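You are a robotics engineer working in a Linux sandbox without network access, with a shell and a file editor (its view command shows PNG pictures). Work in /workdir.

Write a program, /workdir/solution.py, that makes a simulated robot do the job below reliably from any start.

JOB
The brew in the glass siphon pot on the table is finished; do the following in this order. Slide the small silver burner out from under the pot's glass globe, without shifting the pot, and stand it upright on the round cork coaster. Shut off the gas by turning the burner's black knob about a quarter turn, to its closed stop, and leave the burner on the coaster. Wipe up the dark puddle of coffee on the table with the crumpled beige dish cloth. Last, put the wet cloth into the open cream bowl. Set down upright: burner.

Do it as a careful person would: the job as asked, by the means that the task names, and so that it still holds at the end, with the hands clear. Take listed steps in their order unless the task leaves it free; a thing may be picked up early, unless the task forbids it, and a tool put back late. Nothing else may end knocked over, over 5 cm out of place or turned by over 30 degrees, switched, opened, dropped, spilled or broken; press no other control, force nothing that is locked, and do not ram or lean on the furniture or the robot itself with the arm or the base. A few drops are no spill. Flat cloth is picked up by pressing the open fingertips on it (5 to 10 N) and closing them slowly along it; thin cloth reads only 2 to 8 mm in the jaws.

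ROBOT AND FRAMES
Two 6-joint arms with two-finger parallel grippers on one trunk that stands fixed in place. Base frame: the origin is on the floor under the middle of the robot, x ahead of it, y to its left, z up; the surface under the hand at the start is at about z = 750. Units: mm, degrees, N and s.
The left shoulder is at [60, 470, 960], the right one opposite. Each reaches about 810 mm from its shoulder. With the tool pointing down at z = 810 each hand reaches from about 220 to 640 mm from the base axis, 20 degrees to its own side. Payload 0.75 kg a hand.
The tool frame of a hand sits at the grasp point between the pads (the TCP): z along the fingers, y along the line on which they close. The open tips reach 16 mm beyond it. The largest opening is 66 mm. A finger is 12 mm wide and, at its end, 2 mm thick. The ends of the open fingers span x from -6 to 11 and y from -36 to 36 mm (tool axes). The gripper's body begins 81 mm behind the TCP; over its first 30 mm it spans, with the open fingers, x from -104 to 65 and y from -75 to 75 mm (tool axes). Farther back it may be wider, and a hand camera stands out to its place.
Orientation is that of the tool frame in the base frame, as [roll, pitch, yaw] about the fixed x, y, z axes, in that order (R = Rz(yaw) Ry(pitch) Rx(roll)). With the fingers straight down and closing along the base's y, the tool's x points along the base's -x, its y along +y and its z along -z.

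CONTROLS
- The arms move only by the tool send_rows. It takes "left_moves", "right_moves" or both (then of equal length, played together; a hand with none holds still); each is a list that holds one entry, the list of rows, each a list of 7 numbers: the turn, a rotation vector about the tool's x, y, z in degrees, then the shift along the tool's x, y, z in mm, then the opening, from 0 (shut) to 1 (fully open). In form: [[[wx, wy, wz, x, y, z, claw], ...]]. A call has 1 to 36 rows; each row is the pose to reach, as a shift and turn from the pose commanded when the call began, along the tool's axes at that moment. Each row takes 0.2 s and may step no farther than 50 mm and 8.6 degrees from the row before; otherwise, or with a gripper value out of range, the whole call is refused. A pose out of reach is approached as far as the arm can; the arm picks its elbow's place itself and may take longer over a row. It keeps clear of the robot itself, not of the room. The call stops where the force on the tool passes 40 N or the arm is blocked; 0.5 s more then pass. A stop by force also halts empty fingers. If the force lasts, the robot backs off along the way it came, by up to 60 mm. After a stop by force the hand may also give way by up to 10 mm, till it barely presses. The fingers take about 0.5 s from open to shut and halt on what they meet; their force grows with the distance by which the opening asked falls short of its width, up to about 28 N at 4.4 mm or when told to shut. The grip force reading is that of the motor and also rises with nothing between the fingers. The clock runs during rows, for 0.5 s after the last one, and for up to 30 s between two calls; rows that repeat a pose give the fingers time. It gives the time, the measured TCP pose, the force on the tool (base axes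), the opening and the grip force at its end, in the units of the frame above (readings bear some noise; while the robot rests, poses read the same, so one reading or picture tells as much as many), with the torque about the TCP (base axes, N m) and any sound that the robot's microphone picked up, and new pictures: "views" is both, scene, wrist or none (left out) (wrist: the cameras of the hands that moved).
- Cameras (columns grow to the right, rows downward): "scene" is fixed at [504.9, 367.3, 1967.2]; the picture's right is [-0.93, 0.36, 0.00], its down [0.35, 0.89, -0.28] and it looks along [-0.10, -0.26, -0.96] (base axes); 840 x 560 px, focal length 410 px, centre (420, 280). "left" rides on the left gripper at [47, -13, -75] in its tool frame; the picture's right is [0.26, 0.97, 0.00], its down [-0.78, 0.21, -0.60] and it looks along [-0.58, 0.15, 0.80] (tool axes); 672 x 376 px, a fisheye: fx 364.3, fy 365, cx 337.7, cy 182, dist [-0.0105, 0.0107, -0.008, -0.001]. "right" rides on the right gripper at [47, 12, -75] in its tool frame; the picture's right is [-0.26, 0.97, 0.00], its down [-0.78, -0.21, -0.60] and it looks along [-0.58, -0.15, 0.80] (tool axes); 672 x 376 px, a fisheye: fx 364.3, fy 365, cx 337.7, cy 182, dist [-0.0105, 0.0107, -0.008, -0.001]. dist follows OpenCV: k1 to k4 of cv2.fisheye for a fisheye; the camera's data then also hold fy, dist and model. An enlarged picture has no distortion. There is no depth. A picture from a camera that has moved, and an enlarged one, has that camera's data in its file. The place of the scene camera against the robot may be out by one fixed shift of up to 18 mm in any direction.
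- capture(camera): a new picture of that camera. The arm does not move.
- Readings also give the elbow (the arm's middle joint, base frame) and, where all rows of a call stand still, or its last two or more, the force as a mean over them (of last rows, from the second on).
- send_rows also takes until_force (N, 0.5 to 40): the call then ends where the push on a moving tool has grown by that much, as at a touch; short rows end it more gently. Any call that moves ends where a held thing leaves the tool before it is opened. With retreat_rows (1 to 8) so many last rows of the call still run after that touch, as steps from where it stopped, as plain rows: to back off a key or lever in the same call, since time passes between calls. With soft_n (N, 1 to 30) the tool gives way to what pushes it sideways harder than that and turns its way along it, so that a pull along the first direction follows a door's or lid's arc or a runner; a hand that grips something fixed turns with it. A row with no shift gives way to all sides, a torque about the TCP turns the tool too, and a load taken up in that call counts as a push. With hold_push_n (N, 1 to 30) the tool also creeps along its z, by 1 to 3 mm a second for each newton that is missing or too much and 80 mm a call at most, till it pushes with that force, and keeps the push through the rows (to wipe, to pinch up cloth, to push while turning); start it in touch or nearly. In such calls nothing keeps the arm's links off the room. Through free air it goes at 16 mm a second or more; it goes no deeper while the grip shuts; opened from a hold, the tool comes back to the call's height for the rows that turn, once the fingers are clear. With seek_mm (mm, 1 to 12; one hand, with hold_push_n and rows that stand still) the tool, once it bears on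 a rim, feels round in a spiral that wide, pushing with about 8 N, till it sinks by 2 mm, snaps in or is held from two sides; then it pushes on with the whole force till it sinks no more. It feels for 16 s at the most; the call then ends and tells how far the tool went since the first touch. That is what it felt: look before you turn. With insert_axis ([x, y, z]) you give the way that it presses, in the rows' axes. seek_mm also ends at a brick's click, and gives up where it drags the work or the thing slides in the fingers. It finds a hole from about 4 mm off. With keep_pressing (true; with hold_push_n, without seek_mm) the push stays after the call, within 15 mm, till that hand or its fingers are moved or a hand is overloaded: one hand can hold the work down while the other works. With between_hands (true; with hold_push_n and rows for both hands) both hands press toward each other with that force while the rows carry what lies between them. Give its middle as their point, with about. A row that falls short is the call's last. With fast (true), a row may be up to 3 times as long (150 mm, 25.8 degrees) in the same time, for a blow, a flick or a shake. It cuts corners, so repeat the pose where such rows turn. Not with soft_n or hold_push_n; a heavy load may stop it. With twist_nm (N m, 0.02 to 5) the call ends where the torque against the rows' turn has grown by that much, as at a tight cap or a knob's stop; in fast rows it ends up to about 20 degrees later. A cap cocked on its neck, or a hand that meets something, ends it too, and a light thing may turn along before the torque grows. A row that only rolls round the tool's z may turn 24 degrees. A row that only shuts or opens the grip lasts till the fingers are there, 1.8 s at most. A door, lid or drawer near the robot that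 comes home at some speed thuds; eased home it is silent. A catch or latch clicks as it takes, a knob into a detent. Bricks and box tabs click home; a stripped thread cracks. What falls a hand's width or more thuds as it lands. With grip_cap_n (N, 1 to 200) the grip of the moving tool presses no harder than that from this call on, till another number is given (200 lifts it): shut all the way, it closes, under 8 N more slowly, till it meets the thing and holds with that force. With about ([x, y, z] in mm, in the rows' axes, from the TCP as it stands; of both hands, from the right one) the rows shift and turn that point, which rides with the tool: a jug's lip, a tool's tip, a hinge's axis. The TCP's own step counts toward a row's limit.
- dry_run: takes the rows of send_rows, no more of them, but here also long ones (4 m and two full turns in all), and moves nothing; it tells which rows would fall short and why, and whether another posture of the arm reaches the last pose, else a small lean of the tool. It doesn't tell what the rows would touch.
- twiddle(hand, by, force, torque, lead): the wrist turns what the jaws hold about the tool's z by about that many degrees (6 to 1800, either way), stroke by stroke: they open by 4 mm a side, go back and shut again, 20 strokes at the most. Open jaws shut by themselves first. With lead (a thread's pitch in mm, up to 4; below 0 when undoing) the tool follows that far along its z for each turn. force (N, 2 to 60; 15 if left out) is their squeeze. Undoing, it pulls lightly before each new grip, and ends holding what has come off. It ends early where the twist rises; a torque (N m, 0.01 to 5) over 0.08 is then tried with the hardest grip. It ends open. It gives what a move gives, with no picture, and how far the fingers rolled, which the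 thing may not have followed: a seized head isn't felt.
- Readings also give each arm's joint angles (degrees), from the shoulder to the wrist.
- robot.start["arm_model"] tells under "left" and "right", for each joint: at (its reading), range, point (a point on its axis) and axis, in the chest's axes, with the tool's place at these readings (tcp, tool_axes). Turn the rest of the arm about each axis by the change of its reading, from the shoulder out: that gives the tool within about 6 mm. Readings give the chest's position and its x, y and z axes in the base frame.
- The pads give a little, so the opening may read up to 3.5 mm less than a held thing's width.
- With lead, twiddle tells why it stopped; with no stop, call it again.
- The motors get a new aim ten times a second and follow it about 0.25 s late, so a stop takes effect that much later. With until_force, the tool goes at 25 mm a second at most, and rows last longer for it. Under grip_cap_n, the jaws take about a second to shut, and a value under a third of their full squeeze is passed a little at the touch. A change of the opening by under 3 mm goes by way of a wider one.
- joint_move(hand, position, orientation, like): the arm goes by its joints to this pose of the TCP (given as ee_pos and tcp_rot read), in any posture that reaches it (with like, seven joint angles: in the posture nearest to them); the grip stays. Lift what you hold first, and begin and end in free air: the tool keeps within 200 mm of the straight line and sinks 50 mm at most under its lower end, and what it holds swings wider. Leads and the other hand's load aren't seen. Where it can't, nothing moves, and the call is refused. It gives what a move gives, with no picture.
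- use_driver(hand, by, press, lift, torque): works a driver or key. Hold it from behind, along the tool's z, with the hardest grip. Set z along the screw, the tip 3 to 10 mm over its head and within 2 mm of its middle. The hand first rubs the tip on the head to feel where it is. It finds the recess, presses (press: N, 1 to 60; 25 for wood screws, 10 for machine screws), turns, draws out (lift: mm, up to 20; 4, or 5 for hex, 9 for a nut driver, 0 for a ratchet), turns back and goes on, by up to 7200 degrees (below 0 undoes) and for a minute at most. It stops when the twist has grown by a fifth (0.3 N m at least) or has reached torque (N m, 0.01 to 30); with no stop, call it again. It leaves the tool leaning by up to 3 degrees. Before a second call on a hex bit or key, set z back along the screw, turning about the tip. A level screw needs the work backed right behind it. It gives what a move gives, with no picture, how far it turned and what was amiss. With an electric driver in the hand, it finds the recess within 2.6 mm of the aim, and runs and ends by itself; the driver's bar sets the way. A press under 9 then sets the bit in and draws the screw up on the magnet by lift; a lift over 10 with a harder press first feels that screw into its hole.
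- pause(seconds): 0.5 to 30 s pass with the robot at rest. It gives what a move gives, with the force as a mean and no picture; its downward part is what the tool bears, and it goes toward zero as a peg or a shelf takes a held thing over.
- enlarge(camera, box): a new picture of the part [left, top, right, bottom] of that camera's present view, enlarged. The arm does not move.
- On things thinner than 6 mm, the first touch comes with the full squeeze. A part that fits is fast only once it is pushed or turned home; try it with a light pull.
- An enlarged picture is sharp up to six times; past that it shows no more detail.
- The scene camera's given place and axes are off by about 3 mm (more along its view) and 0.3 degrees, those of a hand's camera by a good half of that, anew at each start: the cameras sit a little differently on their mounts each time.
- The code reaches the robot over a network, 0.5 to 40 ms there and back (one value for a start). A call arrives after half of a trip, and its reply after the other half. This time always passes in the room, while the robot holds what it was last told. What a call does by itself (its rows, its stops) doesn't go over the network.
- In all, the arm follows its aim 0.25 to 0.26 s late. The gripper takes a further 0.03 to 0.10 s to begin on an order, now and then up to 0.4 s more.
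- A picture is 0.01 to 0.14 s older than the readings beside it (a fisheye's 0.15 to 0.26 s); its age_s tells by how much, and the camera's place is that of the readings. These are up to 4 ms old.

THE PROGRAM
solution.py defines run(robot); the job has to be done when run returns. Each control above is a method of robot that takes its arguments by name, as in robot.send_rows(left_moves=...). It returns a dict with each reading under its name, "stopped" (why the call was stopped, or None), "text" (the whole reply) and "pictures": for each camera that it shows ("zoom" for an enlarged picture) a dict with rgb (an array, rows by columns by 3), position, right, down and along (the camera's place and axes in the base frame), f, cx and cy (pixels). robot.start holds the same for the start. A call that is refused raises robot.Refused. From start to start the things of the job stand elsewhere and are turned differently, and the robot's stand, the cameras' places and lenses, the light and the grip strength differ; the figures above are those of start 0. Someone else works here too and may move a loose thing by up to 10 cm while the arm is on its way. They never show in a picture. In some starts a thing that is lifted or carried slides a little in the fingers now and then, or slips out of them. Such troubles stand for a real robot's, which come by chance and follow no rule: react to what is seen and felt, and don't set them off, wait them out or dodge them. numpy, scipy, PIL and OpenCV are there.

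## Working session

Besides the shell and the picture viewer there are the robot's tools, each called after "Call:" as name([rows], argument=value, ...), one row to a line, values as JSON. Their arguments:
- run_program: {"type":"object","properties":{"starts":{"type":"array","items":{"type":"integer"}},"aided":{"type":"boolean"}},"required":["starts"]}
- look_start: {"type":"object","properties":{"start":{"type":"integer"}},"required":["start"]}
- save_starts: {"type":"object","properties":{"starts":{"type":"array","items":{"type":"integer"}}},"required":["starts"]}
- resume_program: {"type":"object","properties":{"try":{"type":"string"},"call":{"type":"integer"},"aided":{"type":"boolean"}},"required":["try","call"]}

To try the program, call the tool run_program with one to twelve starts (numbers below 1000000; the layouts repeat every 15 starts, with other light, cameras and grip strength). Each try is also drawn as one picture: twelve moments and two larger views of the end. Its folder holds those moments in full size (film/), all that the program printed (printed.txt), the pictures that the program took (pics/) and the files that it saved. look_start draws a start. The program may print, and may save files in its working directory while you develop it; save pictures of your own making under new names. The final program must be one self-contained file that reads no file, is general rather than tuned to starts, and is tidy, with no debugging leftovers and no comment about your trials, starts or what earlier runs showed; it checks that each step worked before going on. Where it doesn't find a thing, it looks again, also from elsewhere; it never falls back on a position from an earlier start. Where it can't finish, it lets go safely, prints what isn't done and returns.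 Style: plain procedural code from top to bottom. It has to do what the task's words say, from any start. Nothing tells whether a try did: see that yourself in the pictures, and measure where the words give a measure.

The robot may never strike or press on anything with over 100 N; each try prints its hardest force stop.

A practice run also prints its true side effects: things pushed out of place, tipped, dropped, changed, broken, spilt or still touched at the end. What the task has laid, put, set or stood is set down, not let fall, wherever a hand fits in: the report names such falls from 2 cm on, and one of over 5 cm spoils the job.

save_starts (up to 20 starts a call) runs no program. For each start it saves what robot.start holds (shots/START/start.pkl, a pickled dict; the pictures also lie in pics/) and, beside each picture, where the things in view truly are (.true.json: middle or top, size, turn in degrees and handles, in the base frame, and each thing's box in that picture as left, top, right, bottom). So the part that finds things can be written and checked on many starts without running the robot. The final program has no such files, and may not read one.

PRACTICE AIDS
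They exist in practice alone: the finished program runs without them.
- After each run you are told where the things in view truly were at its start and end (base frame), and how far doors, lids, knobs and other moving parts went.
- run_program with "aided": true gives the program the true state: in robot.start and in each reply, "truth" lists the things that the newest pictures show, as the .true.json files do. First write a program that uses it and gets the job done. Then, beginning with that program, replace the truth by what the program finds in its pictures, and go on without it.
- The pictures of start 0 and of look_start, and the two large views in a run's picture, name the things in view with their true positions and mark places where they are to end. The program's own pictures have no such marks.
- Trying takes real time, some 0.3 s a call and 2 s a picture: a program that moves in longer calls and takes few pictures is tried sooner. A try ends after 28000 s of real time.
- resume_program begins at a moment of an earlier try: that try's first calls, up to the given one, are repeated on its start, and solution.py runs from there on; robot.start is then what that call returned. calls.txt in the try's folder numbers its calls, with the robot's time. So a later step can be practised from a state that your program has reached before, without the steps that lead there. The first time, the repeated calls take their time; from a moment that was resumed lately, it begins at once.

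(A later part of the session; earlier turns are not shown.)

Call:
run_program(starts=[10,6])

```text
start 10: the program ran to its end; ended at 60 s after 43 calls; force stops 0; side effects: none; picture: runs/023_start10/film.png
truly, at the start (base frame, mm): butane burner middle [580.0, 30.0, 792.0], turned 180.0 degrees; coaster middle [421.0, -68.0, 753.0], turned 53.0 degrees; gas knob middle [580.0, 67.0, 789.0], turned to 90.0 degrees (shut 0.0, open 120.0); beige dish cloth middle [546.0, 388.0, 761.0], its own corners [[572.0, 366.0, 753.0], [510.0, 255.0, 754.0], [419.0, 473.0, 754.0], [655.0, 487.0, 755.0]], 68% lying open; cream waste bowl middle [286.0, 642.0, 784.0], turned 120.0 degrees; glass brewing chamber middle [580.0, 30.0, 979.0], turned 180.0 degrees; smoked plastic grounds cup middle [309.0, -321.0, 778.0], turned 172.0 degrees; paper towel middle [471.0, -234.0, 753.0], its own corners [[588.0, -204.0, 752.0], [392.0, -155.0, 760.0], [360.0, -265.0, 751.0], [564.0, -315.0, 751.0]], 93% lying open; black coffee scoop middle [420.0, -330.0, 756.0], turned 142.0 degrees; black chamber stand middle [488.0, -264.0, 786.0], turned 180.0 degrees; igniter button middle [580.0, -3.0, 795.0], slid to -0.0 (shut 0.0, open 4.0); bamboo stirring paddle middle [527.0, -246.0, 772.0], turned 142.0 degrees; glass siphon pot middle [604.0, 30.0, 850.0], turned 180.0 degrees
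truly, at the end (base frame, mm): butane burner middle [579.0, 37.0, 792.0], turned 178.0 degrees; coaster middle [421.0, -68.0, 753.0], turned 53.0 degrees; gas knob middle [581.0, 75.0, 789.0], turned to 90.0 degrees (shut 0.0, open 120.0); beige dish cloth middle [546.0, 388.0, 761.0], its own corners [[572.0, 366.0, 753.0], [510.0, 255.0, 754.0], [419.0, 473.0, 754.0], [655.0, 487.0, 755.0]], 68% lying open; cream waste bowl middle [286.0, 642.0, 784.0], turned 120.0 degrees; glass brewing chamber middle [599.0, 44.0, 979.0], turned -170.0 degrees; igniter button middle [578.0, 4.0, 795.0], slid to -0.0 (shut 0.0, open 4.0); glass siphon pot middle [623.0, 48.0, 850.0], turned -170.0 degrees; bamboo stirring paddle middle [527.0, -246.0, 772.0], turned 142.0 degrees; paper towel middle [471.0, -234.0, 753.0], its own corners [[588.0, -204.0, 752.0], [392.0, -155.0, 760.0], [360.0, -265.0, 751.0], [564.0, -315.0, 751.0]], 93% lying open; black chamber stand middle [488.0, -264.0, 786.0], turned 180.0 degrees; black coffee scoop middle [420.0, -330.0, 756.0], turned 142.0 degrees; smoked plastic grounds cup middle [309.0, -321.0, 778.0], turned 172.0 degrees; mug middle [600.0, 750.0, 797.0], turned -160.0 degrees
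truly, parts that move: gas knob turns from 0 (shut) to 120 (open) degrees: 90 at the start, 90 to 90 on the way, 90 at the end; igniter button slides from 0 (shut) to 4 (open) mm: -0 at the start, -0 to -0 on the way, -0 at the end

start 6: the program ran to its end; ended at 65 s after 52 calls; force stops 0; side effects: none; picture: runs/023_start6/film.png
truly, at the start (base frame, mm): butane burner middle [580.0, -20.0, 792.0], turned 180.0 degrees; coaster middle [262.0, -116.0, 753.0], turned -44.0 degrees; gas knob middle [580.0, 17.0, 789.0], turned to 90.0 degrees (shut 0.0, open 120.0); beige dish cloth middle [546.0, 338.0, 761.0], its own corners [[571.0, 316.0, 753.0], [510.0, 205.0, 754.0], [419.0, 423.0, 754.0], [655.0, 437.0, 755.0]], 68% lying open; cream waste bowl middle [264.0, 542.0, 784.0], turned 2.0 degrees; glass brewing chamber middle [580.0, -20.0, 979.0], turned 180.0 degrees; igniter button middle [580.0, -53.0, 795.0], slid to -0.0 (shut 0.0, open 4.0); glass siphon pot middle [604.0, -20.0, 850.0], turned 180.0 degrees; paper towel middle [471.0, -284.0, 753.0], its own corners [[588.0, -254.0, 752.0], [392.0, -205.0, 760.0], [360.0, -315.0, 751.0], [564.0, -365.0, 751.0]], 93% lying open; black chamber stand middle [488.0, -314.0, 786.0], turned 180.0 degrees; smoked plastic grounds cup middle [309.0, -371.0, 778.0], turned 172.0 degrees; bamboo stirring paddle middle [527.0, -296.0, 772.0], turned 142.0 degrees; black coffee scoop middle [420.0, -380.0, 756.0], turned 142.0 degrees
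truly, at the end (base frame, mm): butane burner middle [437.0, -90.0, 792.0], turned 157.0 degrees; coaster middle [262.0, -116.0, 753.0], turned -44.0 degrees; gas knob middle [451.0, -56.0, 789.0], turned to 90.0 degrees (shut 0.0, open 120.0); beige dish cloth middle [546.0, 338.0, 761.0], its own corners [[571.0, 316.0, 753.0], [510.0, 205.0, 754.0], [419.0, 423.0, 754.0], [655.0, 437.0, 755.0]], 68% lying open; cream waste bowl middle [264.0, 542.0, 784.0], turned 2.0 degrees; igniter button middle [424.0, -120.0, 795.0], slid to -0.0 (shut 0.0, open 4.0); glass brewing chamber middle [580.0, -20.0, 979.0], turned 180.0 degrees; glass siphon pot middle [604.0, -20.0, 850.0], turned 180.0 degrees; paper towel middle [471.0, -284.0, 753.0], its own corners [[588.0, -254.0, 752.0], [392.0, -205.0, 760.0], [360.0, -315.0, 751.0], [564.0, -365.0, 751.0]], 93% lying open; bamboo stirring paddle middle [527.0, -296.0, 772.0], turned 142.0 degrees; black chamber stand middle [488.0, -314.0, 786.0], turned 180.0 degrees; black coffee scoop middle [420.0, -380.0, 756.0], turned 142.0 degrees; smoked plastic grounds cup middle [309.0, -371.0, 778.0], turned 172.0 degrees; mug middle [600.0, 700.0, 797.0], turned -160.0 degrees; teaspoon middle [540.0, 830.0, 757.0], turned -10.0 degrees
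truly, parts that move: gas knob turns from 0 (shut) to 120 (open) degrees: 90 at the start, 90 to 90 on the way, 90 at the end; igniter button slides from 0 (shut) to 4 (open) mm: -0 at the start, -0 to -0 on the way, -0 at the end
```

```bash
cd /workdir; ls; ls dev; ls runs | tail -20; wc -l dev/{core,vis,scene,job}.py; cat dev/mk.sh
```

```text
dev
pics
runs
shots
solution.py
start0
summ.py
c1.py
c10.py
c11.py
c12.py
c13.py
c14.py
c15.py
c2.py
c3.py
c4.py
c5.py
c6.py
c7.py
c8.py
c9.py
core.py
dbg.py
e1.py
e2.py
e3.py
e4.py
e5.py
e6.py
e7.py
e8.py
ends.py
f1.py
f2.py
fit0.py
h1.py
h2.py
h3.py
job.py
k1.py
kin.py
lay.py
lib0.py
log.py
m1.py
mk.sh
mont.py
off.py
scene.py
shape.pkl
sum.py
vis.py
x1.py
x2.py
017_start11
018_start3
019_start11
019_start3
020_start11
020_start13
020_start5
020_start8
021_start11
021_start12
021_start26
021_start4
022_start10
022_start26
022_start4
022_start6
022_start7
022_start9
023_start10
023_start6
  238 dev/core.py
  295 dev/vis.py
  299 dev/scene.py
  632 dev/job.py
 1464 total
#!/bin/bash
cd /workdir
if [ "$1" = final ]; then cat dev/head.py dev/core.py dev/vis.py dev/scene.py dev/job.py > solution.py
else cat dev/core.py dev/vis.py dev/scene.py dev/job.py dev/dbg.py dev/log.py $1 > solution.py; fi
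python3 -c "import ast;ast.parse(open('solution.py').read())" && wc -l solution.py; date
```

```bash
cd /workdir; cat dev/core.py
```

```text
import numpy as np
import cv2
from scipy.ndimage import map_coordinates
from scipy.optimize import least_squares
from scipy.spatial import ConvexHull
from scipy.spatial.transform import Rotation

TABLE = 750.0
JOINTS = [0, 1, 3, 4, 5, 6]
UP = np.array([0.0, 0.0, 1.0])
SHOULDER = {"left": np.array([60.0, 470.0, 960.0]), "right": np.array([60.0, -470.0, 960.0])}
state = {}


class GiveUp(Exception):
    """The job cannot be carried on."""


# ---------------------------------------------------------------- geometry

def turn(vector):
    """Rotation matrix of a rotation vector in degrees."""
    return Rotation.from_rotvec(np.asarray(vector, float), degrees=True).as_matrix()


def turn_vector(R):
    return Rotation.from_matrix(R).as_rotvec(degrees=True)


def level(heading):
    """Horizontal unit vector."""
    return np.array([np.cos(np.radians(heading)), np.sin(np.radians(heading)), 0.0])


def heading_of(v):
    return np.degrees(np.arctan2(v[1], v[0]))


def wrap(angle):
    return (angle + 180.0) % 360.0 - 180.0


def apart(a, b):
    """Distance along the table."""
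    return np.linalg.norm(np.subtract(a, b)[..., :2], axis=-1)


def at_height(p, z):
    return np.array([p[0], p[1], z], float)


def tool_axes(heading, pitch):
    """Fingers along the heading, pitched down, closing level, with the camera underneath."""
    z = level(heading) * np.cos(np.radians(pitch)) - UP * np.sin(np.radians(pitch))
    y = level(heading + 90)
    return np.column_stack([np.cross(y, z), y, z])


# ---------------------------------------------------------------- arms

def call(name, **arguments):
    reply = getattr(state["robot"], name)(**arguments)
    if "left_ee_pos" in reply:
        state["reading"] = reply
    return reply


def reading(hand, name):
    return np.array(state["reading"][hand + "_" + name], float)


def opening(hand):
    return float(reading(hand, "opening"))


def pose(hand):
    R = Rotation.from_euler("xyz", reading(hand, "tcp_rot"), degrees=True).as_matrix()
    return reading(hand, "ee_pos"), R


def forward(hand, q):
    """Tool place and axes at these joint angles, with a point and the axis of each joint."""
    model = state["model"][hand]
    R, t, points, axes = np.eye(3), np.zeros(3), [], []
    for i in JOINTS:
        axis = np.array(model["axis"][i]) / np.linalg.norm(model["axis"][i])
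        point = np.array(model["point"][i])
        points.append(R @ point + t)
        axes.append(R @ axis)
        Q = turn(axis * (q[i] - model["at"][i]))
        t, R = t + R @ (point - Q @ point), R @ Q
    tool = Rotation.from_matrix(R @ np.array(model["tool_axes"]).T).as_matrix()
    return R @ model["tcp"] + t + state["chest"], tool, np.array(points) + state["chest"], np.array(axes)


def inverse(hand, p, R, seed):
    """Joint angles near the seed for a tool pose, and by how much (mm) they miss it."""
    q, limits = np.array(seed, float), np.array(state["model"][hand]["range"])
    for _ in range(60):
        p1, R1, points, axes = forward(hand, q)
        miss = np.r_[p - p1, 200 * np.radians(turn_vector(R @ R1.T))]
        if np.linalg.norm(miss) < 0.03:
            break
        J = np.r_[np.cross(axes, p1 - points).T, 200 * axes.T]
        step = np.degrees(np.linalg.solve(J.T @ J + 25 * np.eye(6), J.T @ miss))
        q[JOINTS] += step * min(1.0, 20 / np.abs(step).max())
        q = np.clip(q, limits[:, 0], limits[:, 1])
    return q, np.linalg.norm(miss)


def rows_to(hand, poses, grip):
    """Absolute poses as rows from the pose that was commanded last."""
    p0, R0 = state["aim"][hand]
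    rows = [[*map(float, turn_vector(R0.T @ R)), *map(float, R0.T @ (p - p0)), float(grip)] for p, R in poses]
    return {hand + "_moves": [rows]}


def can_reach(hand, p, R, grip):
    """Whether the arm gets there from where it is, with the elbow still bent and clear of the robot."""
    q, miss = inverse(hand, p, R, reading(hand, "joint angles"))
    return miss < 1 and q[3] > 42 and "fall short" not in call("dry_run", **rows_to(hand, [(p, R)], grip))["text"]


def send(hand, poses, grip=None, **options):
    """Command a row of absolute poses, and keep track of the pose commanded last. False if stopped or short."""
    if grip is not None:
        state["grip"][hand] = grip
    for first in range(0, len(poses), 36):
        part = poses[first:first + 36]
        reply = call("send_rows", **rows_to(hand, part, state["grip"][hand]), **options)
        state["aim"][hand] = part[-1]
        if reply["stopped"] or "out of reach" in reply["text"]:
            aim_anew(hand)
            return False
    return True


def aim_anew(hand):
    """Command the present pose outright, since rows that fall short leave the commanded pose unknown."""
    try:
        swing_to(hand, *pose(hand), reading(hand, "joint angles"))
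    except state["robot"].Refused:
        state["aim"][hand] = pose(hand)


def set_grip(hand, grip, rows, **options):
    return send(hand, [state["aim"][hand]] * rows, grip, **options)


def line(start, end, mm=40.0, degrees=8.0):
    (p0, R0), (p1, R1) = start, end
    w = turn_vector(R1 @ R0.T)
    n = int(max(1, np.ceil(np.linalg.norm(p1 - p0) / mm), np.ceil(np.linalg.norm(w) / degrees)))
    return [(p0 + (p1 - p0) * i / n, turn(w * i / n) @ R0) for i in range(1, n + 1)]


def friction_leads(hand, q):
    """How far (degrees) each joint's aim has to lead before it turns backward (row 0) or forward (row 1)."""
    points = forward(hand, q)[2]
    lever = np.linalg.norm((points[4] - points[1])[:2]) / 1000
    leads = np.array([[-0.2, -5.0 * lever, -0.8, -0.3, -0.3, -0.3], [0.2, -0.6 * lever, 0.15, 0.3, 0.35, 0.3]])
    return leads + state["loaded"][hand] * np.array([[0, -0.9, -0.2, 0, 0, 0], [0, -0.2, -0.1, 0, 0, 0]])


def joints(hand):
    return inverse(hand, *pose(hand), reading(hand, "joint angles"))[0]


def glide(hand, poses, grip=None, rest=1, free=True):
    """Take the tool through these poses, with each joint's aim leading by what its friction swallows.

    Moves in free air refine those leads. False if the move was stopped."""
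    q = joints(hand)
    lead = (inverse(hand, *state["aim"][hand], q)[0] - q)[JOINTS]
    settled, way, aims = q[JOINTS], np.zeros(6, int), [state["aim"][hand]]
    for k, (p, R) in enumerate(poses):
        before, (q, miss) = q, inverse(hand, p, R, q)
        if miss > 3:
            raise GiveUp("the %s arm cannot reach %s" % (hand, np.round(p)))
        moving = np.abs(q[JOINTS] - settled) > [0.05, 0.05, 0.08, 0.2, 0.12, 0.3]
        way = np.where(moving, np.sign(q[JOINTS] - settled), way)
        settled = np.where(moving, q[JOINTS], settled)
        leads = friction_leads(hand, q) + state["learnt"][hand]
        lead = np.where(way > 0, leads[1], np.where(way < 0, leads[0], lead))
        for angles in [before, q] if k == 0 else [q]:
            led = angles.copy()
            led[JOINTS] += lead
            aims += line(aims[-1], forward(hand, led)[:2], 48.0, 8.4)
    moved = send(hand, aims[1:] + aims[-1:] * rest, grip)
    if free and moved:
        short = np.clip((q - joints(hand))[JOINTS], -0.6, 0.6) * [0.7, 0.9, 0.8, 0.5, 0.6, 0.5]
        learnt = state["learnt"][hand] + np.array([way < 0, way > 0]) * short
        state["learnt"][hand] = np.clip(learnt, -1, 1)
    return moved


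def steer(hand, p, R, grip=None, mm=30.0, degrees=6.0, within=None, **options):
    """A straight move of the tool itself; with `within`, it is repeated until the tool is that near."""
    p = np.array(p, float)
    for _ in range(6):
        if not glide(hand, line(pose(hand), (p, R), mm, degrees), grip, **options):
            return False
        if within is None or np.linalg.norm(pose(hand)[0] - p) < within:
            break
    return True


def touch_down(hand, p, R, lowest, step, lag):
    """Lower the tool from p in steps until it stays `lag` farther behind than in free air. Gives its height then."""
    behind = []
    for z in np.arange(p[2], lowest, -step):
        moved = steer(hand, at_height(p, z), R, mm=step, free=False)
        behind.append(pose(hand)[0][2] - z)
        if not moved or behind[-1] > np.clip(np.median(behind[:-1] or behind), 0, 7) + lag:
            break
    return pose(hand)[0][2]


def swing_to(hand, p, R, seed=None):
    """Go by the joints, which can also change between fingers down and fingers level."""
    if seed is None:
        waist = heading_of(p - SHOULDER[hand]) * state["model"][hand]["axis"][0][2]
        seed = [waist, 10, 0, 110, 0, 80 if R[2, 2] < -0.8 else -40, 0]
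    q, _ = inverse(hand, p, R, seed)
    call("joint_move", hand=hand, position=[float(v) for v in p], like=[float(v) for v in q],
         orientation=[float(v) for v in Rotation.from_matrix(R).as_euler("xyz", degrees=True)])
    state["aim"][hand] = (np.array(p, float), R)


def begin(robot):
    state.update(robot=robot, reading=robot.start, model=robot.start["arm_model"],
                 chest=np.array(robot.start["chest position"], float), grip={"left": 1.0, "right": 1.0},
                 lens=dict(robot.start["pictures"]), mount={"left": np.zeros(3), "right": np.zeros(3)})
    state["aim"] = {hand: pose(hand) for hand in ("left", "right")}
    state["first pose"] = dict(state["aim"])
    state["loaded"] = {"left": False, "right": False}
    state["learnt"] = {hand: np.zeros((2, 6)) for hand in ("left", "right")}
```

```bash
cd /workdir; cat dev/vis.py
```

```text
# ---------------------------------------------------------------- cameras

def camera_axes(picture):
    return Rotation.from_matrix(np.array([picture["right"], picture["down"], picture["along"]], float)).as_matrix()


def project(picture, points):
    d = (np.asarray(points, float) - picture["position"]) @ camera_axes(picture).T
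    centre = np.array([picture["cx"], picture["cy"]])
    if picture.get("model") != "fisheye":
        return centre + picture["f"] * d[..., :2] / np.maximum(d[..., 2:], 1e-3)
    r = np.linalg.norm(d[..., :2], axis=-1, keepdims=True) + 1e-9
    angle = np.arctan2(r, d[..., 2:])
    bent = angle * (1 + sum(k * angle ** (2 * i + 2) for i, k in enumerate(picture["dist"])))
    return centre + d[..., :2] / r * bent * [picture["f"], picture["fy"]]


def softened(picture, sigma):
    """Colours with the exposure evened out and the shadows lifted, for finding edges."""
    rgb = picture["rgb"].astype(np.float32)
    rgb *= 160.0 / max(np.percentile(rgb.max(axis=2), 90), 20.0)
    return cv2.GaussianBlur(np.sqrt(rgb + 10), (0, 0), sigma)


def sample(image, uv):
    uv = np.asarray(uv, np.float32) - 0.5
    flat = uv.reshape(len(uv), -1, 2)
    values = cv2.remap(image, flat[..., 0], flat[..., 1], cv2.INTER_LINEAR, borderMode=cv2.BORDER_REPLICATE)
    return values.reshape(uv.shape[:-1] + image.shape[2:])


def nearest_edges(image, uv, normals, reach):
    """The strongest edge along each normal, and its strength."""
    steps = np.arange(-reach - 1, reach + 1.1)
    across = uv[:, None] + normals[:, None] * steps[:, None]
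    sideways = normals[:, None, ::-1] * [1, -1]
    values = np.mean([sample(image, across + k * sideways) for k in (-4, -2, 0, 2, 4)], axis=0)
    slope, steps = np.linalg.norm(values[:, 2:] - values[:, :-2], axis=-1), steps[1:-1]
    best = np.argmax(np.sqrt(slope) * np.exp(-0.5 * (steps / reach) ** 2), axis=1).clip(1, len(steps) - 2)
    a, b, c = (slope[np.arange(len(best)), best + k] for k in (-1, 0, 1))
    offset = steps[best] + np.clip(0.5 * (a - c) / np.minimum(a - 2 * b + c, -1e-6), -1, 1)
    return uv + normals * offset[:, None], b


def edge_maps(picture, sigma, hidden=None):
    """For twelve directions, how clearly each pixel lies on an edge with that normal; one pixel of border."""
    image = softened(picture, sigma)
    gx, gy = (cv2.Sobel(image, -1, *order) * sigma / 8 for order in ((1, 0), (0, 1)))
    xx, xy, yy = (gx * gx).sum(axis=2), (gx * gy).sum(axis=2), (gy * gy).sum(axis=2)
    maps = []
    for a in np.arange(12) * np.pi / 12:
        across = np.maximum(xx * np.cos(a) ** 2 + xy * np.sin(2 * a) + yy * np.sin(a) ** 2, 0)
        clear = np.sqrt(across) - 2 * np.sqrt(np.maximum(xx + yy - across, 0))
        maps.append(np.sqrt(np.clip(clear - 0.03, 0, 0.6)))
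    maps = np.array(maps, np.float32)
    if hidden is not None:
        maps[:, hidden > 0] = maps.mean()
    return np.pad(maps, ((0, 0), (1, 1), (1, 1)), constant_values=maps.mean())


def edge_score(maps, uv, normals):
    """Mean edge evidence at outline points uv[..., n, 2]."""
    which = np.round(np.arctan2(normals[..., 1], normals[..., 0]) / np.pi * 12).astype(int) % 12
    at = (uv + 1).astype(int)
    return maps[which, at[..., 1].clip(0, maps.shape[1] - 1), at[..., 0].clip(0, maps.shape[2] - 1)].mean(axis=-1)


def in_view(picture, uv, margin=4):
    height, width = picture["rgb"].shape[:2]
    return (uv > margin).all(axis=-1) & (uv < [width - margin, height - margin]).all(axis=-1)


def present_view(camera):
    """The camera's data as it stands now, without a new picture."""
    view = dict(state["lens"][camera])
    if camera != "scene":
        (p0, R0), (p, R) = state["first pose"][camera], pose(camera)
        view["position"] = p + R @ (R0.T @ (view["position"] - p0) + state["mount"][camera])
        view["right"], view["down"], view["along"] = camera_axes(view) @ R0 @ R.T
    return view


def close_up(camera, points):
    """An enlarged picture that covers these points, as far as the camera sees them."""
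    view = present_view(camera)
    height, width = view["rgb"].shape[:2]
    uv = project(view, points)
    size = np.clip(np.ptp(uv, axis=0), 90, [width, height])
    corner = np.clip((uv.min(axis=0) + uv.max(axis=0) - size) / 2, 0, [width, height] - size)
    picture = call("enlarge", camera=camera, box=[int(v) for v in np.r_[corner, corner + size]])["pictures"]["zoom"]
    if camera != "scene":
        picture["position"] = view["position"]
    return picture


def ball(centre, radius):
    corners = np.stack(np.meshgrid(*[[-1, 0, 1]] * 3), axis=-1).reshape(-1, 3)
    return centre + radius * corners / np.maximum(np.linalg.norm(corners, axis=1), 1)[:, None]


# A finger's corners in the tool frame, y counted outward from its pad.
FINGER = np.array([(-1.5, 0, 16.2), (8.25, 0, 16.2), (8.25, 2.2, 16.2), (-1.5, 2.2, 16.2), (-16, 4, -25), (13.3, 14.2, -10),
                   (-27, 7, -52), (-24, 26, -45), (19, 5, -35), (19, 24, -35), (29, 7, -48), (29, 27, -46)])


def fingers(hand):
    """The corners of both fingers in the base frame."""
    p, R = pose(hand)
    half = opening(hand) / 2
    return [((FINGER + [0, half, 0]) * [1, side, 1]) @ R.T + p for side in (1, -1)]


def finger_mask(picture, hand):
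    mask = np.zeros(picture["rgb"].shape[:2], np.uint8)
    for corners in fingers(hand):
        points = np.concatenate([corners[:4].mean(axis=0) * (1 - s) + corners * s for s in (0.5, 0.75, 1.0)])
        points = points[(points - picture["position"]) @ camera_axes(picture)[2] > 12]
        cv2.fillConvexPoly(mask, cv2.convexHull(project(picture, points).astype(np.int32)), 1)
    return cv2.dilate(mask, np.ones((13, 13), np.uint8))


def calibrate_camera(hand):
    """Find where the hand's camera sits on its mount, from the edges of the open fingers."""
    ends = np.array([[corners[a] + (corners[b] - corners[a]) * (s + d) for d in (0, 0.01)] for corners in fingers(hand)
                     for a, b, shares in ((0, 4, np.linspace(0.03, 0.9, 30)), (0, 1, np.linspace(0.15, 0.85, 14)),
                                          (2, 5, np.linspace(0.05, 0.9, 22))) for s in shares])
    picture = close_up(hand, np.concatenate([ball(end, 5) for end in ends[::4, 0]]))
    along = np.diff(project(picture, ends), axis=1)[:, 0]
    normals = along[:, ::-1] * [1, -1] / np.linalg.norm(along, axis=1)[:, None]
    grid = np.stack(np.meshgrid(*[np.arange(-6, 6.1, 0.6)] * 3), axis=-1).reshape(-1, 3)
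    shift = grid[edge_score(edge_maps(picture, 2.0), project(picture, ends[:, 0] - grid[:, None]), normals).argmax()]
    image = softened(picture, 1.0)
    for reach in (6, 4, 3):
        seen, strength = nearest_edges(image, project(picture, ends[:, 0] - shift), normals, reach)
        fit = least_squares(lambda x: ((project(picture, ends[:, 0] - x) - seen) * normals).sum(axis=1)
                            * np.minimum(strength, 1), shift, loss="cauchy", f_scale=reach / 4)
        shift = fit.x
    if np.mean((np.abs(fit.fun) < 1.5) & (strength > 0.4)) < 0.6:
        return False
    state["mount"][hand] = state["mount"][hand] + pose(hand)[1].T @ shift
    return True


# ---------------------------------------------------------------- the burner and the pot in a hand's camera

# Round parts as (origin, axis, [(height, radius), ...]), from the middle of the burner's foot; the knob points along y.
BURNER = {
    "ring": ((0, 0, 0), 2, [(2.0, 41.5), (5.5, 41.5)]),
    "body": ((0, 0, 0), 2, [(5.5, 40.2), (16, 39.4), (27, 36.3), (36.7, 31.5)]),
    "cap": ((0, 0, 0), 2, [(36.7, 31.5), (44, 27.6), (49.5, 22), (52.3, 17)]),
    "stem": ((0, 0, 0), 2, [(51, 5.2), (73, 5.2)]),
    "head": ((0, 0, 0), 2, [(72, 8), (74.7, 13), (78.3, 13), (80.7, 11.5)]),
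    "knob": ((0, 0, 39), 1, [(30.6, 7.8), (41.5, 7.9), (43, 6.8)]),
    "igniter": ((0, -33.3, 0), 2, [(40.2, 5.9), (49, 5.9), (49.8, 5.2)]),
    "socket": ((0, -33.3, 0), 2, [(20, 7.5), (40.2, 7.5)]),
}
POT = {
    "globe": ((0, 0, 0), 2, [(137.6 + 47.7 * np.sin(a), 47.7 * np.cos(a)) for a in np.radians(np.linspace(-88, 20, 19))]),
}
# The heights of a part between which its outline is a real edge.
REAL_EDGE = {"ring": (0, 3), "body": (8, 34), "globe": (0, 150), "socket": (24, 39)}


def part_vertices(part):
    origin, axis, profile = part
    angles = np.arange(48) * np.pi / 24
    h, r = np.repeat(np.array(profile, float), 48, axis=0).T
    a, b = r * np.tile(np.cos(angles), len(profile)), r * np.tile(np.sin(angles), len(profile))
    return np.column_stack([a, b, h] if axis == 2 else [a, h, b]) + origin


def within_part(part, points, margin):
    origin, axis, profile = part
    d = points - origin
    h = d[..., axis]
    radius = np.interp(h, *np.array(profile, float).T, left=-1, right=-1)
    return (radius > 0) & ((d ** 2).sum(axis=-1) - h ** 2 < (radius + margin) ** 2)


def outline(picture, bodies, spacing, hidden=None):
    """Points on the visible outlines of bodies [(parts, place, axes), ...]: in their body, its index, normals, part."""
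    found = []
    for index, (parts, p, R) in enumerate(bodies):
        for name, part in parts.items():
            vertices = part_vertices(part)
            uv = project(picture, vertices @ R.T + p)
            hull = ConvexHull(uv).vertices
            hull = np.r_[hull, hull[0]]
            run = np.r_[0, np.cumsum(np.linalg.norm(np.diff(uv[hull], axis=0), axis=1))]
            marks = np.arange(0, min(run[-1], 4000), spacing)
            i = np.searchsorted(run, marks, "right") - 1
            share = ((marks - run[i]) / (run[i + 1] - run[i]))[:, None]
            points = vertices[hull[i]] * (1 - share) + vertices[hull[i + 1]] * share
            along = uv[hull[i + 1]] - uv[hull[i]]
            normals = along[:, ::-1] * [1, -1] / np.linalg.norm(along, axis=1)[:, None]
            world = points @ R.T + p
            sight = picture["position"] - world
            sight /= np.linalg.norm(sight, axis=1)[:, None]
            rays = world[:, None] + sight[:, None] * np.r_[0:10:1.0, 10:130:3.0][:, None]
            low, high = REAL_EDGE.get(name, (-1e3, 1e3))
            keep = in_view(picture, project(picture, world)) & (points[:, 2] > low) & (points[:, 2] < high)
            for other_parts, other_p, other_R in bodies:
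                for other, shape in other_parts.items():
                    if other != name:
                        margin = -0.4 if (name, other) == ("cap", "body") else 0.3
                        keep &= ~within_part(shape, (rays - other_p) @ other_R, margin).any(axis=1)
            if hidden is not None:
                keep &= sample(hidden, project(picture, world)[:, None])[:, 0] == 0
            found += [(x, index, n, name) for x, n in zip(points[keep], normals[keep])]
    if len(found) < 30:
        return None
    return [np.array(column) for column in zip(*found)]


def placed(bodies, points, index):
    return np.einsum("nij,nj->ni", np.array([b[2] for b in bodies])[index], points) + np.array([b[1] for b in bodies])[index]


def nudged(bodies, x):
    """All bodies turned by x[:3] and shifted by x[3:6]; the pot also slides on the table by x[6:8]."""
    pivot, Q = bodies[0][1] + bodies[0][2] @ [0, 0, 55], turn(x[:3])
    result = []
    for k, (parts, p, R) in enumerate(bodies):
        if k and len(x) > 6:
            p = p + R @ [x[6], x[7], 0]
        result.append((parts, pivot + Q @ (p - pivot) + x[3:6], Q @ R))
    return result


def line_of_sight(picture, bodies):
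    """Direction from the camera to the burner, and pixels per mm there."""
    sight = bodies[0][1] + bodies[0][2] @ [0, 0, 55] - picture["position"]
    return sight / np.linalg.norm(sight), picture["f"] / (sight @ camera_axes(picture)[2])


def rough_match(picture, maps, bodies, reach, step, rolls, depths, yaws):
    """Try shifts of up to reach mm with each roll, depth and yaw: [(score, bodies), ...], the best first."""
    sight, scale = line_of_sight(picture, bodies)
    grid = np.arange(-reach, reach + 0.01, step)
    shifts = np.stack(np.meshgrid(grid, grid), axis=-1).reshape(-1, 2)
    axes = camera_axes(picture)[:2]
    results = []
    for yaw in yaws:
        turned = nudged(bodies, np.r_[bodies[0][2][:, 2] * yaw, 0, 0, 0])
        edge = outline(picture, turned, 3.0 * scale)
        if edge is None:
            continue
        points, index, normals, _ = edge
        for roll in rolls:
            for depth in depths:
                trial = nudged(turned, np.r_[sight * roll, sight * depth])
                pixels = line_of_sight(picture, trial)[1]
                score = edge_score(maps, project(picture, placed(trial, points, index)) + shifts[:, None] * pixels, normals)
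                results.append((score.max(), nudged(trial, np.r_[0, 0, 0, shifts[score.argmax()] @ axes])))
    return sorted(results, key=lambda r: -r[0])


def fine_match(picture, image, bodies, upright, hidden, reaches=(2.0, 1.5, 1.2, 1.0, 0.8)):
    """Pull the outline onto the edges. Gives the bodies and the share of the burner's outline that lies on an edge."""
    scale = line_of_sight(picture, bodies)[1]
    for step, reach in enumerate(reaches):
        edge = outline(picture, bodies, 1.2 * scale, hidden)
        if edge is None:
            return bodies, 0.0
        points, index, normals, names = edge
        seen, strength = nearest_edges(image, project(picture, placed(bodies, points, index)), normals,
                                       max(2, round(reach * scale)))
        weight = np.minimum(strength / 0.8, 1) * np.where(index == 0, 1.0, 0.6)

        def misses(x):
            moved = nudged(bodies, x)
            off = ((project(picture, placed(moved, points, index)) - seen) * normals).sum(axis=1) / scale
            off = np.sign(off) * reach / 4 * np.sqrt(np.log1p((off * 4 / reach) ** 2))
            return np.r_[off * weight, 0.1 * np.degrees(moved[0][2][:, 2] - upright), 0.02 * x[:6], 0.3 * x[6:]]

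        size = 8 if len(bodies) > 1 and step >= 2 else 6
        bodies = nudged(bodies, least_squares(misses, np.zeros(size), max_nfev=12).x)
    telling = np.isin(names, ["cap", "knob", "head", "stem", "igniter"])
    uv = project(picture, placed(bodies, points, index))
    seen, strength = nearest_edges(image, uv, normals, max(4, round(2.5 * scale)))
    on_edge = (np.linalg.norm(seen - uv, axis=1) < max(1.0, 0.45 * scale)) & (strength > 0.25)
    return bodies, float(on_edge[telling].mean()) if telling.sum() > 20 else 0.0


def match(picture, bodies, reach, hidden=None, yaws=(0,)):
    """Find the bodies within about reach mm of where they are expected."""
    upright, scale = bodies[0][2][:, 2], line_of_sight(picture, bodies)[1]
    maps = edge_maps(picture, max(1.5, 0.7 * scale), hidden)
    depths = np.arange(-(reach // 10), reach // 10 + 1) * 9.0
    first = rough_match(picture, maps, bodies, reach, 1.5, (-6, -3, 0, 3, 6), depths, yaws)[:6]
    second = [rough_match(picture, maps, b, 2.1, 0.7, (-1.5, 0, 1.5), (-4, 0, 4), (-4, 0, 4))[:1] for _, b in first]
    image = softened(picture, 1.0)
    fits = [fine_match(picture, image, b, upright, hidden) for _, b in sorted(sum(second, []), key=lambda r: -r[0])[:3]]
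    return max(fits, key=lambda fit: fit[1], default=(bodies, 0.0))
```

```bash
cd /workdir; cat dev/scene.py
```

```text
# ---------------------------------------------------------------- the table from above

WORK_MIDDLE, WORK_HALF = np.array([470.0, 230.0, TABLE]), np.array([330.0, 640.0])
COASTER_RADIUS, COASTER_TOP = 50.0, TABLE + 6
BOWL_RADIUS, BOWL_RIM = 75.0, TABLE + 68
CHAMBER_RADIUS, CHAMBER_RIM = 44.0, TABLE + 355
BOWL_SHAPE = [(68, 79), (43, 69), (15, 51)]
POT_SHAPE = [(10, 85)] + [(height, 62) for height in range(40, 370, 30)]
COASTER_SHAPE = [(10, 58), (50, 45), (85, 25)]


def grid_round(middle, half, mm):
    xs, ys = (np.arange(-h, h + 0.01, mm) for h in np.broadcast_to(half, 2))
    return np.stack(np.meshgrid(xs, ys, [0.0], indexing="ij"), axis=-1)[:, :, 0] + middle


def circle(radius, count=48):
    return radius * np.array([level(a) for a in np.arange(count) * 360 / count])


def disc(pixels):
    return cv2.getStructuringElement(cv2.MORPH_ELLIPSE, (int(pixels) | 1,) * 2)


def colours_at(picture, places):
    return sample(cv2.GaussianBlur(picture["rgb"].astype(np.float32), (0, 0), 0.8), project(picture, places))


def table_colour(picture):
    places = grid_round(WORK_MIDDLE, WORK_HALF, 6.0)
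    rgb = colours_at(picture, places)[in_view(picture, project(picture, places))]
    wood = rgb[(rgb[:, 2] < 0.45 * rgb[:, 0]) & (rgb[:, 0] > 50)]
    return np.median(wood if len(wood) > 20 else rgb, axis=0) if len(rgb) else np.ones(3)


def capture(camera):
    picture = call("capture", camera=camera)["pictures"][camera]
    picture["table"] = state["table", camera] = table_colour(picture)
    return picture


def scene_zoom(middle, radius):
    return dict(close_up("scene", ball(middle, radius)), table=state["table", "scene"])


def tints(picture, places):
    """Brightness and paleness (both 1 for the bare table) and blueness (1 for grey) at these places."""
    table = picture["table"]
    r, g, b = np.moveaxis(np.maximum(colours_at(picture, places), 1), -1, 0)
    return r / table[0], g / r * table[0] / table[1], b / g


def edges_of(picture, place, mm):
    """The picture's edge maps, blurred by about mm at that place."""
    if ("edges", mm) not in picture:
        picture["edges", mm] = edge_maps(picture, max(0.8, mm * picture["f"] / np.linalg.norm(place - picture["position"])))
    return picture["edges", mm]


def curve_scores(picture, points, tangents, places, mm):
    """How well a curve in space lies on edges, when it is put at each of the places."""
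    middle = places.reshape(-1, 3).mean(axis=0)
    along = project(picture, middle + points + tangents) - project(picture, middle + points)
    return edge_score(edges_of(picture, middle, mm), project(picture, places[..., None, :] + points), along[:, ::-1] * [1, -1])


def ring_scores(picture, radius, places, mm):
    return curve_scores(picture, circle(radius), np.cross(UP, circle(1.0)), places, mm)


def best_of(places, scores):
    return places.reshape(-1, 3)[scores.argmax()], float(scores.max())


def share_within(mask, mm, inner, outer):
    """The share of a mask in the ring round each of its cells."""
    distance = np.linalg.norm(grid_round(np.zeros(3), outer // mm * mm, mm), axis=-1)
    ring = ((distance >= inner) & (distance <= outer)).astype(np.float32)
    return cv2.filter2D(mask.astype(np.float32), -1, ring / ring.sum(), borderType=cv2.BORDER_REPLICATE)


def coaster_in(picture, middle, half, mm, inner=0.0):
    """The coaster's middle and a score; with `inner`, only the cork outside of that radius has to show."""
    places = grid_round(at_height(middle, COASTER_TOP), np.add(half, 50), mm)
    bright, pale, blue = tints(picture, places)
    cork = (bright > 0.45) & (bright < 1.3) & (pale > 1.07) & (pale < 1.3) & (blue > 0.5) & (blue < 0.78)
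    colour = share_within(cork, mm, inner, COASTER_RADIUS - 1) - share_within(cork, mm, COASTER_RADIUS + 4, COASTER_RADIUS + 14)
    likely = colour > 0.6 * colour.max()
    if not likely.any():
        return middle, 0.0
    return best_of(places[likely], colour[likely] * ring_scores(picture, COASTER_RADIUS, places[likely], 0.5 * mm + 0.5))


def bowl_in(picture, middle, half, mm):
    places = grid_round(at_height(middle, BOWL_RIM), np.add(half, 80), mm)
    bright, pale, blue = tints(picture, places)
    cream = (bright > 0.8) & (pale > 1.38) & (blue > 0.7) & (blue < 0.9)
    colour = share_within(cream, mm, BOWL_RADIUS - 7, BOWL_RADIUS) - share_within(cream, mm, BOWL_RADIUS + 3, BOWL_RADIUS + 12)
    likely = colour > 0.5 * colour.max()
    if not likely.any():
        return middle, 0.0
    return best_of(places[likely], np.sqrt(colour[likely]) * ring_scores(picture, BOWL_RADIUS, places[likely], 0.5 * mm + 0.5))


def chamber_in(picture):
    """The pot's axis, from the rim of its glass chamber with the dark grounds under it."""
    places = grid_round(WORK_MIDDLE, WORK_HALF, 3.0)
    dark = share_within(tints(picture, places + 235 * UP)[0] < 0.55, 3.0, 0, 24) > 0.6
    blue = tints(picture, places + (CHAMBER_RIM - TABLE) * UP)[2].clip(0, 1)
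    rim = share_within(blue, 3.0, CHAMBER_RADIUS - 2.5, CHAMBER_RADIUS + 0.5) - share_within(blue, 3.0, CHAMBER_RADIUS + 5, CHAMBER_RADIUS + 9)
    likely = dark & (rim > 0.03)
    if not likely.any():
        return WORK_MIDDLE, 0.0
    scores = ring_scores(picture, CHAMBER_RADIUS + 1, places[likely] + (CHAMBER_RIM - TABLE) * UP, 1.5)
    return best_of(places[likely], scores * np.sqrt(rim[likely]))


def blobs(mask):
    count, labels = cv2.connectedComponents(mask.astype(np.uint8))
    return sorted((labels == k for k in range(1, count)), key=lambda blob: -blob.sum())


def filled(mask):
    contours = cv2.findContours(mask.astype(np.uint8), cv2.RETR_EXTERNAL, cv2.CHAIN_APPROX_SIMPLE)[0]
    return cv2.drawContours(np.zeros(mask.shape, np.uint8), contours, -1, 1, -1) > 0


def opened(mask, pixels):
    return cv2.morphologyEx(mask.astype(np.uint8), cv2.MORPH_OPEN, disc(pixels)) > 0


def grown(mask, pixels):
    return cv2.dilate(mask.astype(np.uint8), disc(pixels)) > 0


def beige(picture, places):
    bright, pale, blue = tints(picture, places)
    return (bright > 0.3) & (pale > 1.24 + 0.5 * np.maximum(bright - 1.05, 0)) & (pale < 1.43) & (blue > 0.6) & (blue < 0.86)


def round_cover(picture, places, axis, shape):
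    """Which of the places a round thing hides from the camera; its shape is a list of (height, radius)."""
    covered = np.zeros(places.shape[:-1], bool)
    sight = picture["position"] - places
    for height, radius in shape:
        covered |= apart(places + sight * (TABLE + height - places[..., 2:]) / sight[..., 2:], axis) < radius
    return covered


def arm_cover(picture, places):
    """Which of the places the arms may hide from the scene camera."""
    mask = np.zeros(picture["rgb"].shape[:2], np.uint8)
    for hand in SHOULDER:
        p, R, points, _ = forward(hand, reading(hand, "joint angles"))
        body = p - 105 * R[:, 2]
        for a, b, radius in ((points[1] - 130 * UP, points[1], 75), (points[1], points[2], 70), (points[2], points[4], 42),
                             (points[4], body, 45), (body, p, 45), (body - 55 * R[:, 1], body + 55 * R[:, 1], 32),
                             (body - 80 * R[:, 0], body + 40 * R[:, 0], 35)):
            for point in np.linspace(a, b, 12):
                pixels = radius * picture["f"] / ((point - picture["position"]) @ camera_axes(picture)[2])
                cv2.circle(mask, [int(v) for v in project(picture, point)], int(pixels), 1, -1)
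    uv = project(picture, places)
    return sample(mask, uv.reshape(len(uv), -1, 2)).reshape(uv.shape[:-1]) > 0


def cloth_in(picture, things):
    """Places on a 3 mm grid that the cloth covers beside the round things [(axis, shape), ...], or None."""
    places = grid_round(WORK_MIDDLE + 10 * UP, WORK_HALF, 3.0)
    free = in_view(picture, project(picture, places)) & ~arm_cover(picture, places)
    for axis, shape in things:
        free &= ~round_cover(picture, places, axis, shape)
    mask = cv2.morphologyEx(opened(beige(picture, places) & free, 3).astype(np.uint8), cv2.MORPH_CLOSE, disc(5))
    pale = tints(picture, places)[1]
    for blob in blobs(opened(filled(mask), 7)):
        inside, outside = blob & ~grown(~blob, 5), grown(blob, 7) & ~grown(blob, 3) & free
        if blob.sum() * 9 > 2500 and apart(places[blob].mean(axis=0), SHOULDER["left"]) < 680 and outside.any():
            # The lamp's glare has the cloth's colour too, but no clear edge.
            if np.median(pale[blob & ~inside]) - np.percentile(pale[outside], 35) > 0.14:
                return places[blob]
    return None


def dark(picture, places):
    """Where the table's colour is blotted out, also under the lamp's glare."""
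    bright = tints(picture, places)[0]
    rgb, table = colours_at(picture, places) ** 2.2, picture["table"] ** 2.2
    return (bright < 0.55) | (rgb[..., 0] - rgb[..., 2] < 0.25 * (table[0] - table[2]))


def puddle_in(picture, others):
    """Places on a 3 mm grid that the puddle covers: a dark patch with bare table round it."""
    places = grid_round(WORK_MIDDLE, WORK_HALF, 3.0)
    bright, pale, blue = tints(picture, places)
    hidden = arm_cover(picture, places)
    found = []
    for blob in blobs(opened(filled(opened(dark(picture, places), 3)), 5)):
        middle = places[blob].mean(axis=0)
        if 800 < blob.sum() * 9 < 15000 and apart(others, middle).min() > 110 and apart(middle, SHOULDER["left"]) < 650:
            rim = grown(blob, 11) & ~grown(blob, 5)
            bare = np.mean((bright[rim] > 0.6) & (blue[rim] < 0.86))
            found.append((bare * np.mean((blue[blob] < 1.0) & (bright[blob] < 0.55) & ~hidden[blob]), places[blob]))
    score, patch = max(found, key=lambda f: f[0], default=(0, None))
    return patch if score > 0.3 else None


def stains_in(picture, puddle):
    """Places on a 1 mm grid round the puddle's site: those with standing coffee, and all that are stained."""
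    middle = puddle.mean(axis=0)
    places = grid_round(middle, apart(puddle, middle).max() + 70, 1.0)
    green = np.clip(colours_at(picture, places)[..., 1] * 120 / picture["table"][1], 0, 255).astype(np.uint8)
    green = cv2.morphologyEx(cv2.medianBlur(green, 3), cv2.MORPH_CLOSE, disc(5))
    share = cv2.GaussianBlur(green.astype(np.float32), (0, 0), 1.0) / cv2.morphologyEx(green, cv2.MORPH_CLOSE, disc(45)).clip(1)
    near = (apart(places, middle) < apart(puddle, middle).max() + 35) & ~arm_cover(picture, places)
    wet = opened(((share < 0.8) | (green < 55)) & near, 3)
    return places[wet], places[opened((share < 0.95) & near, 3) | wet]


def burner_marks(picture, places, R):
    """How well the red igniter and the black knob on the bright body show, for a burner at each of the places."""
    marks = np.r_[circle(2.5, 4) + [0, -33.3, 50], circle(4, 4) + [0, 36, 43], [(x, y, 28) for x in (-14, 14) for y in (33, 37)]]
    bright, pale, _ = tints(picture, places[..., None, :] + marks @ R.T)
    red = np.clip((0.85 - pale) / 0.25, 0, 1) * (bright > 0.3)
    black = np.clip((0.7 - bright) / 0.3, 0, 1)
    return 0.15 * red[..., :4].mean(axis=-1) + 0.15 * (black[..., 4:8].mean(axis=-1) - black[..., 8:].mean(axis=-1))


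def burner_in(picture, place, yaw, half, swing=30):
    """The upright burner within half mm of that place and swing degrees of that yaw: its foot, its yaw and a score."""
    for half, mm, blur, swing, step in ((half, 1.5 + half // 60, 1.3, swing, 6.0 + swing // 45), (3.0, 0.5, 0.7, 7.5, 1.5)):
        places, found = grid_round(place, half, mm), []
        for yaw in yaw + np.arange(-swing, swing + 0.1, step):
            R = turn(UP * yaw)
            edge = outline(picture, [(BURNER, place, R)], 2.5 * line_of_sight(picture, [(BURNER, place, R)])[1])
            if edge is None:
                return place, yaw, 0.0
            uv = project(picture, places[..., None, :] + edge[0] @ R.T)
            scores = edge_score(edges_of(picture, place, blur), uv, edge[2]) + burner_marks(picture, places, R)
            found.append((*best_of(places, scores), yaw))
        place, score, yaw = max(found, key=lambda f: f[1])
    return place, wrap(yaw), score


def foot_line(picture, axis, yaw):
    """What shows of the pot's U-shaped foot, from the axis, and its normals; at yaw 0 the foot opens along -x."""
    bend = [50 * level(a) + [25.5, 0, 0] for a in np.arange(-90, 91, 3)]
    points = [(x, -50, 0) for x in np.arange(-36, 24, 2.5)] + bend + [(x, 50, 0) for x in np.arange(21.5, -37, -2.5)]
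    points = (np.array(points) + 4.2 * UP) @ turn(UP * yaw).T
    normals = np.cross(np.gradient(points, axis=0), UP) / 2.55
    sight = picture["position"] - axis - points
    seen = np.ones(len(points), bool)
    for z, radius in ((35, 36), (120, 46), (140, 49), (160, 44), (240, 44), (275, 44), (310, 44), (345, 44)):
        seen &= np.linalg.norm((points + sight * z / sight[:, 2:])[:, :2], axis=1) > radius + 4
    return points[seen], normals[seen]


def foot_in(picture, axis):
    """The pot's axis at the table, its yaw and a score, from the grey sheen along its chrome foot."""
    yaws = np.arange(-180, 180, 4.0)
    for half, mm, blur in ((9, 1.5, 1.8), (3, 0.3, 1.0)):
        field = grid_round(axis + 4.2 * UP, 100, 0.5)
        grey = cv2.GaussianBlur(np.clip(tints(picture, field)[2], 0.5, 0.9).astype(np.float32), (0, 0), 2 * blur)
        places, found = grid_round(axis, half, mm).reshape(-1, 3), []
        for yaw in yaws:
            points, normals = foot_line(picture, axis, yaw)
            on, left, right = (sample(grey, (places[:, None] + points + k * normals - field[0, 0])[..., 1::-1] * 2 + 0.5)
                               for k in (0, -5, 5))
            found.append((*best_of(places, (on - (left + right) / 2 - 0.04).sum(axis=1) / np.sqrt(len(points) + 1)), yaw))
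        axis, score, yaw = max(found, key=lambda f: f[1])
        yaws = yaw + np.arange(-6, 6.1, 0.5)
    return axis, yaw, score


def patch_shift(hand, patch, shows, reach):
    """How far the hand's camera sees a patch (on a 3 mm grid) from where it is given, and how well it fits there."""
    picture = capture(hand)
    middle = patch.mean(axis=0)
    places = grid_round(middle, 300, 3.0)
    uv = project(picture, places)
    seen = in_view(picture, uv) & (sample(finger_mask(picture, hand), uv) == 0)
    votes = np.where(seen, np.where(shows(picture, places), 1, -1), 0)
    cells = np.round((patch - places[0, 0])[::2, :2] / 3).astype(int)
    shifts = grid_round(np.zeros(3), reach, 3.0).reshape(-1, 3)
    at = (cells + np.round(shifts[:, None, :2] / 3).astype(int)).clip(0, len(places) - 1)
    scores = votes[at[..., 0], at[..., 1]].sum(axis=1)
    return shifts[scores >= scores.max() - 2].mean(axis=0), scores.max() / max(np.abs(votes[tuple(at[scores.argmax()].T)]).sum(), 50)


def knob_angle(picture, burner):
    """The knob's turn from its closed stop, where the blade on its face stands upright, and a score."""
    _, p, R = burner
    places = p + (grid_round(np.zeros(3), 1.5, 0.25)[..., [0, 2, 1]] + [0, 47.5, 39]) @ R.T
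    angles, scores = np.arange(-30, 150, 1.5), []
    for angle in angles:
        Q = R @ turn([0, angle, 0])
        points = np.array([(x, 0, z) for x in (-1.0, 0.0, 1.0) for z in np.linspace(-6.5, 6.5, 20)]) @ Q.T
        scores.append(curve_scores(picture, points, Q[:, 2], places, 0.25).max())
    return angles[np.argmax(scores)], max(scores)
```

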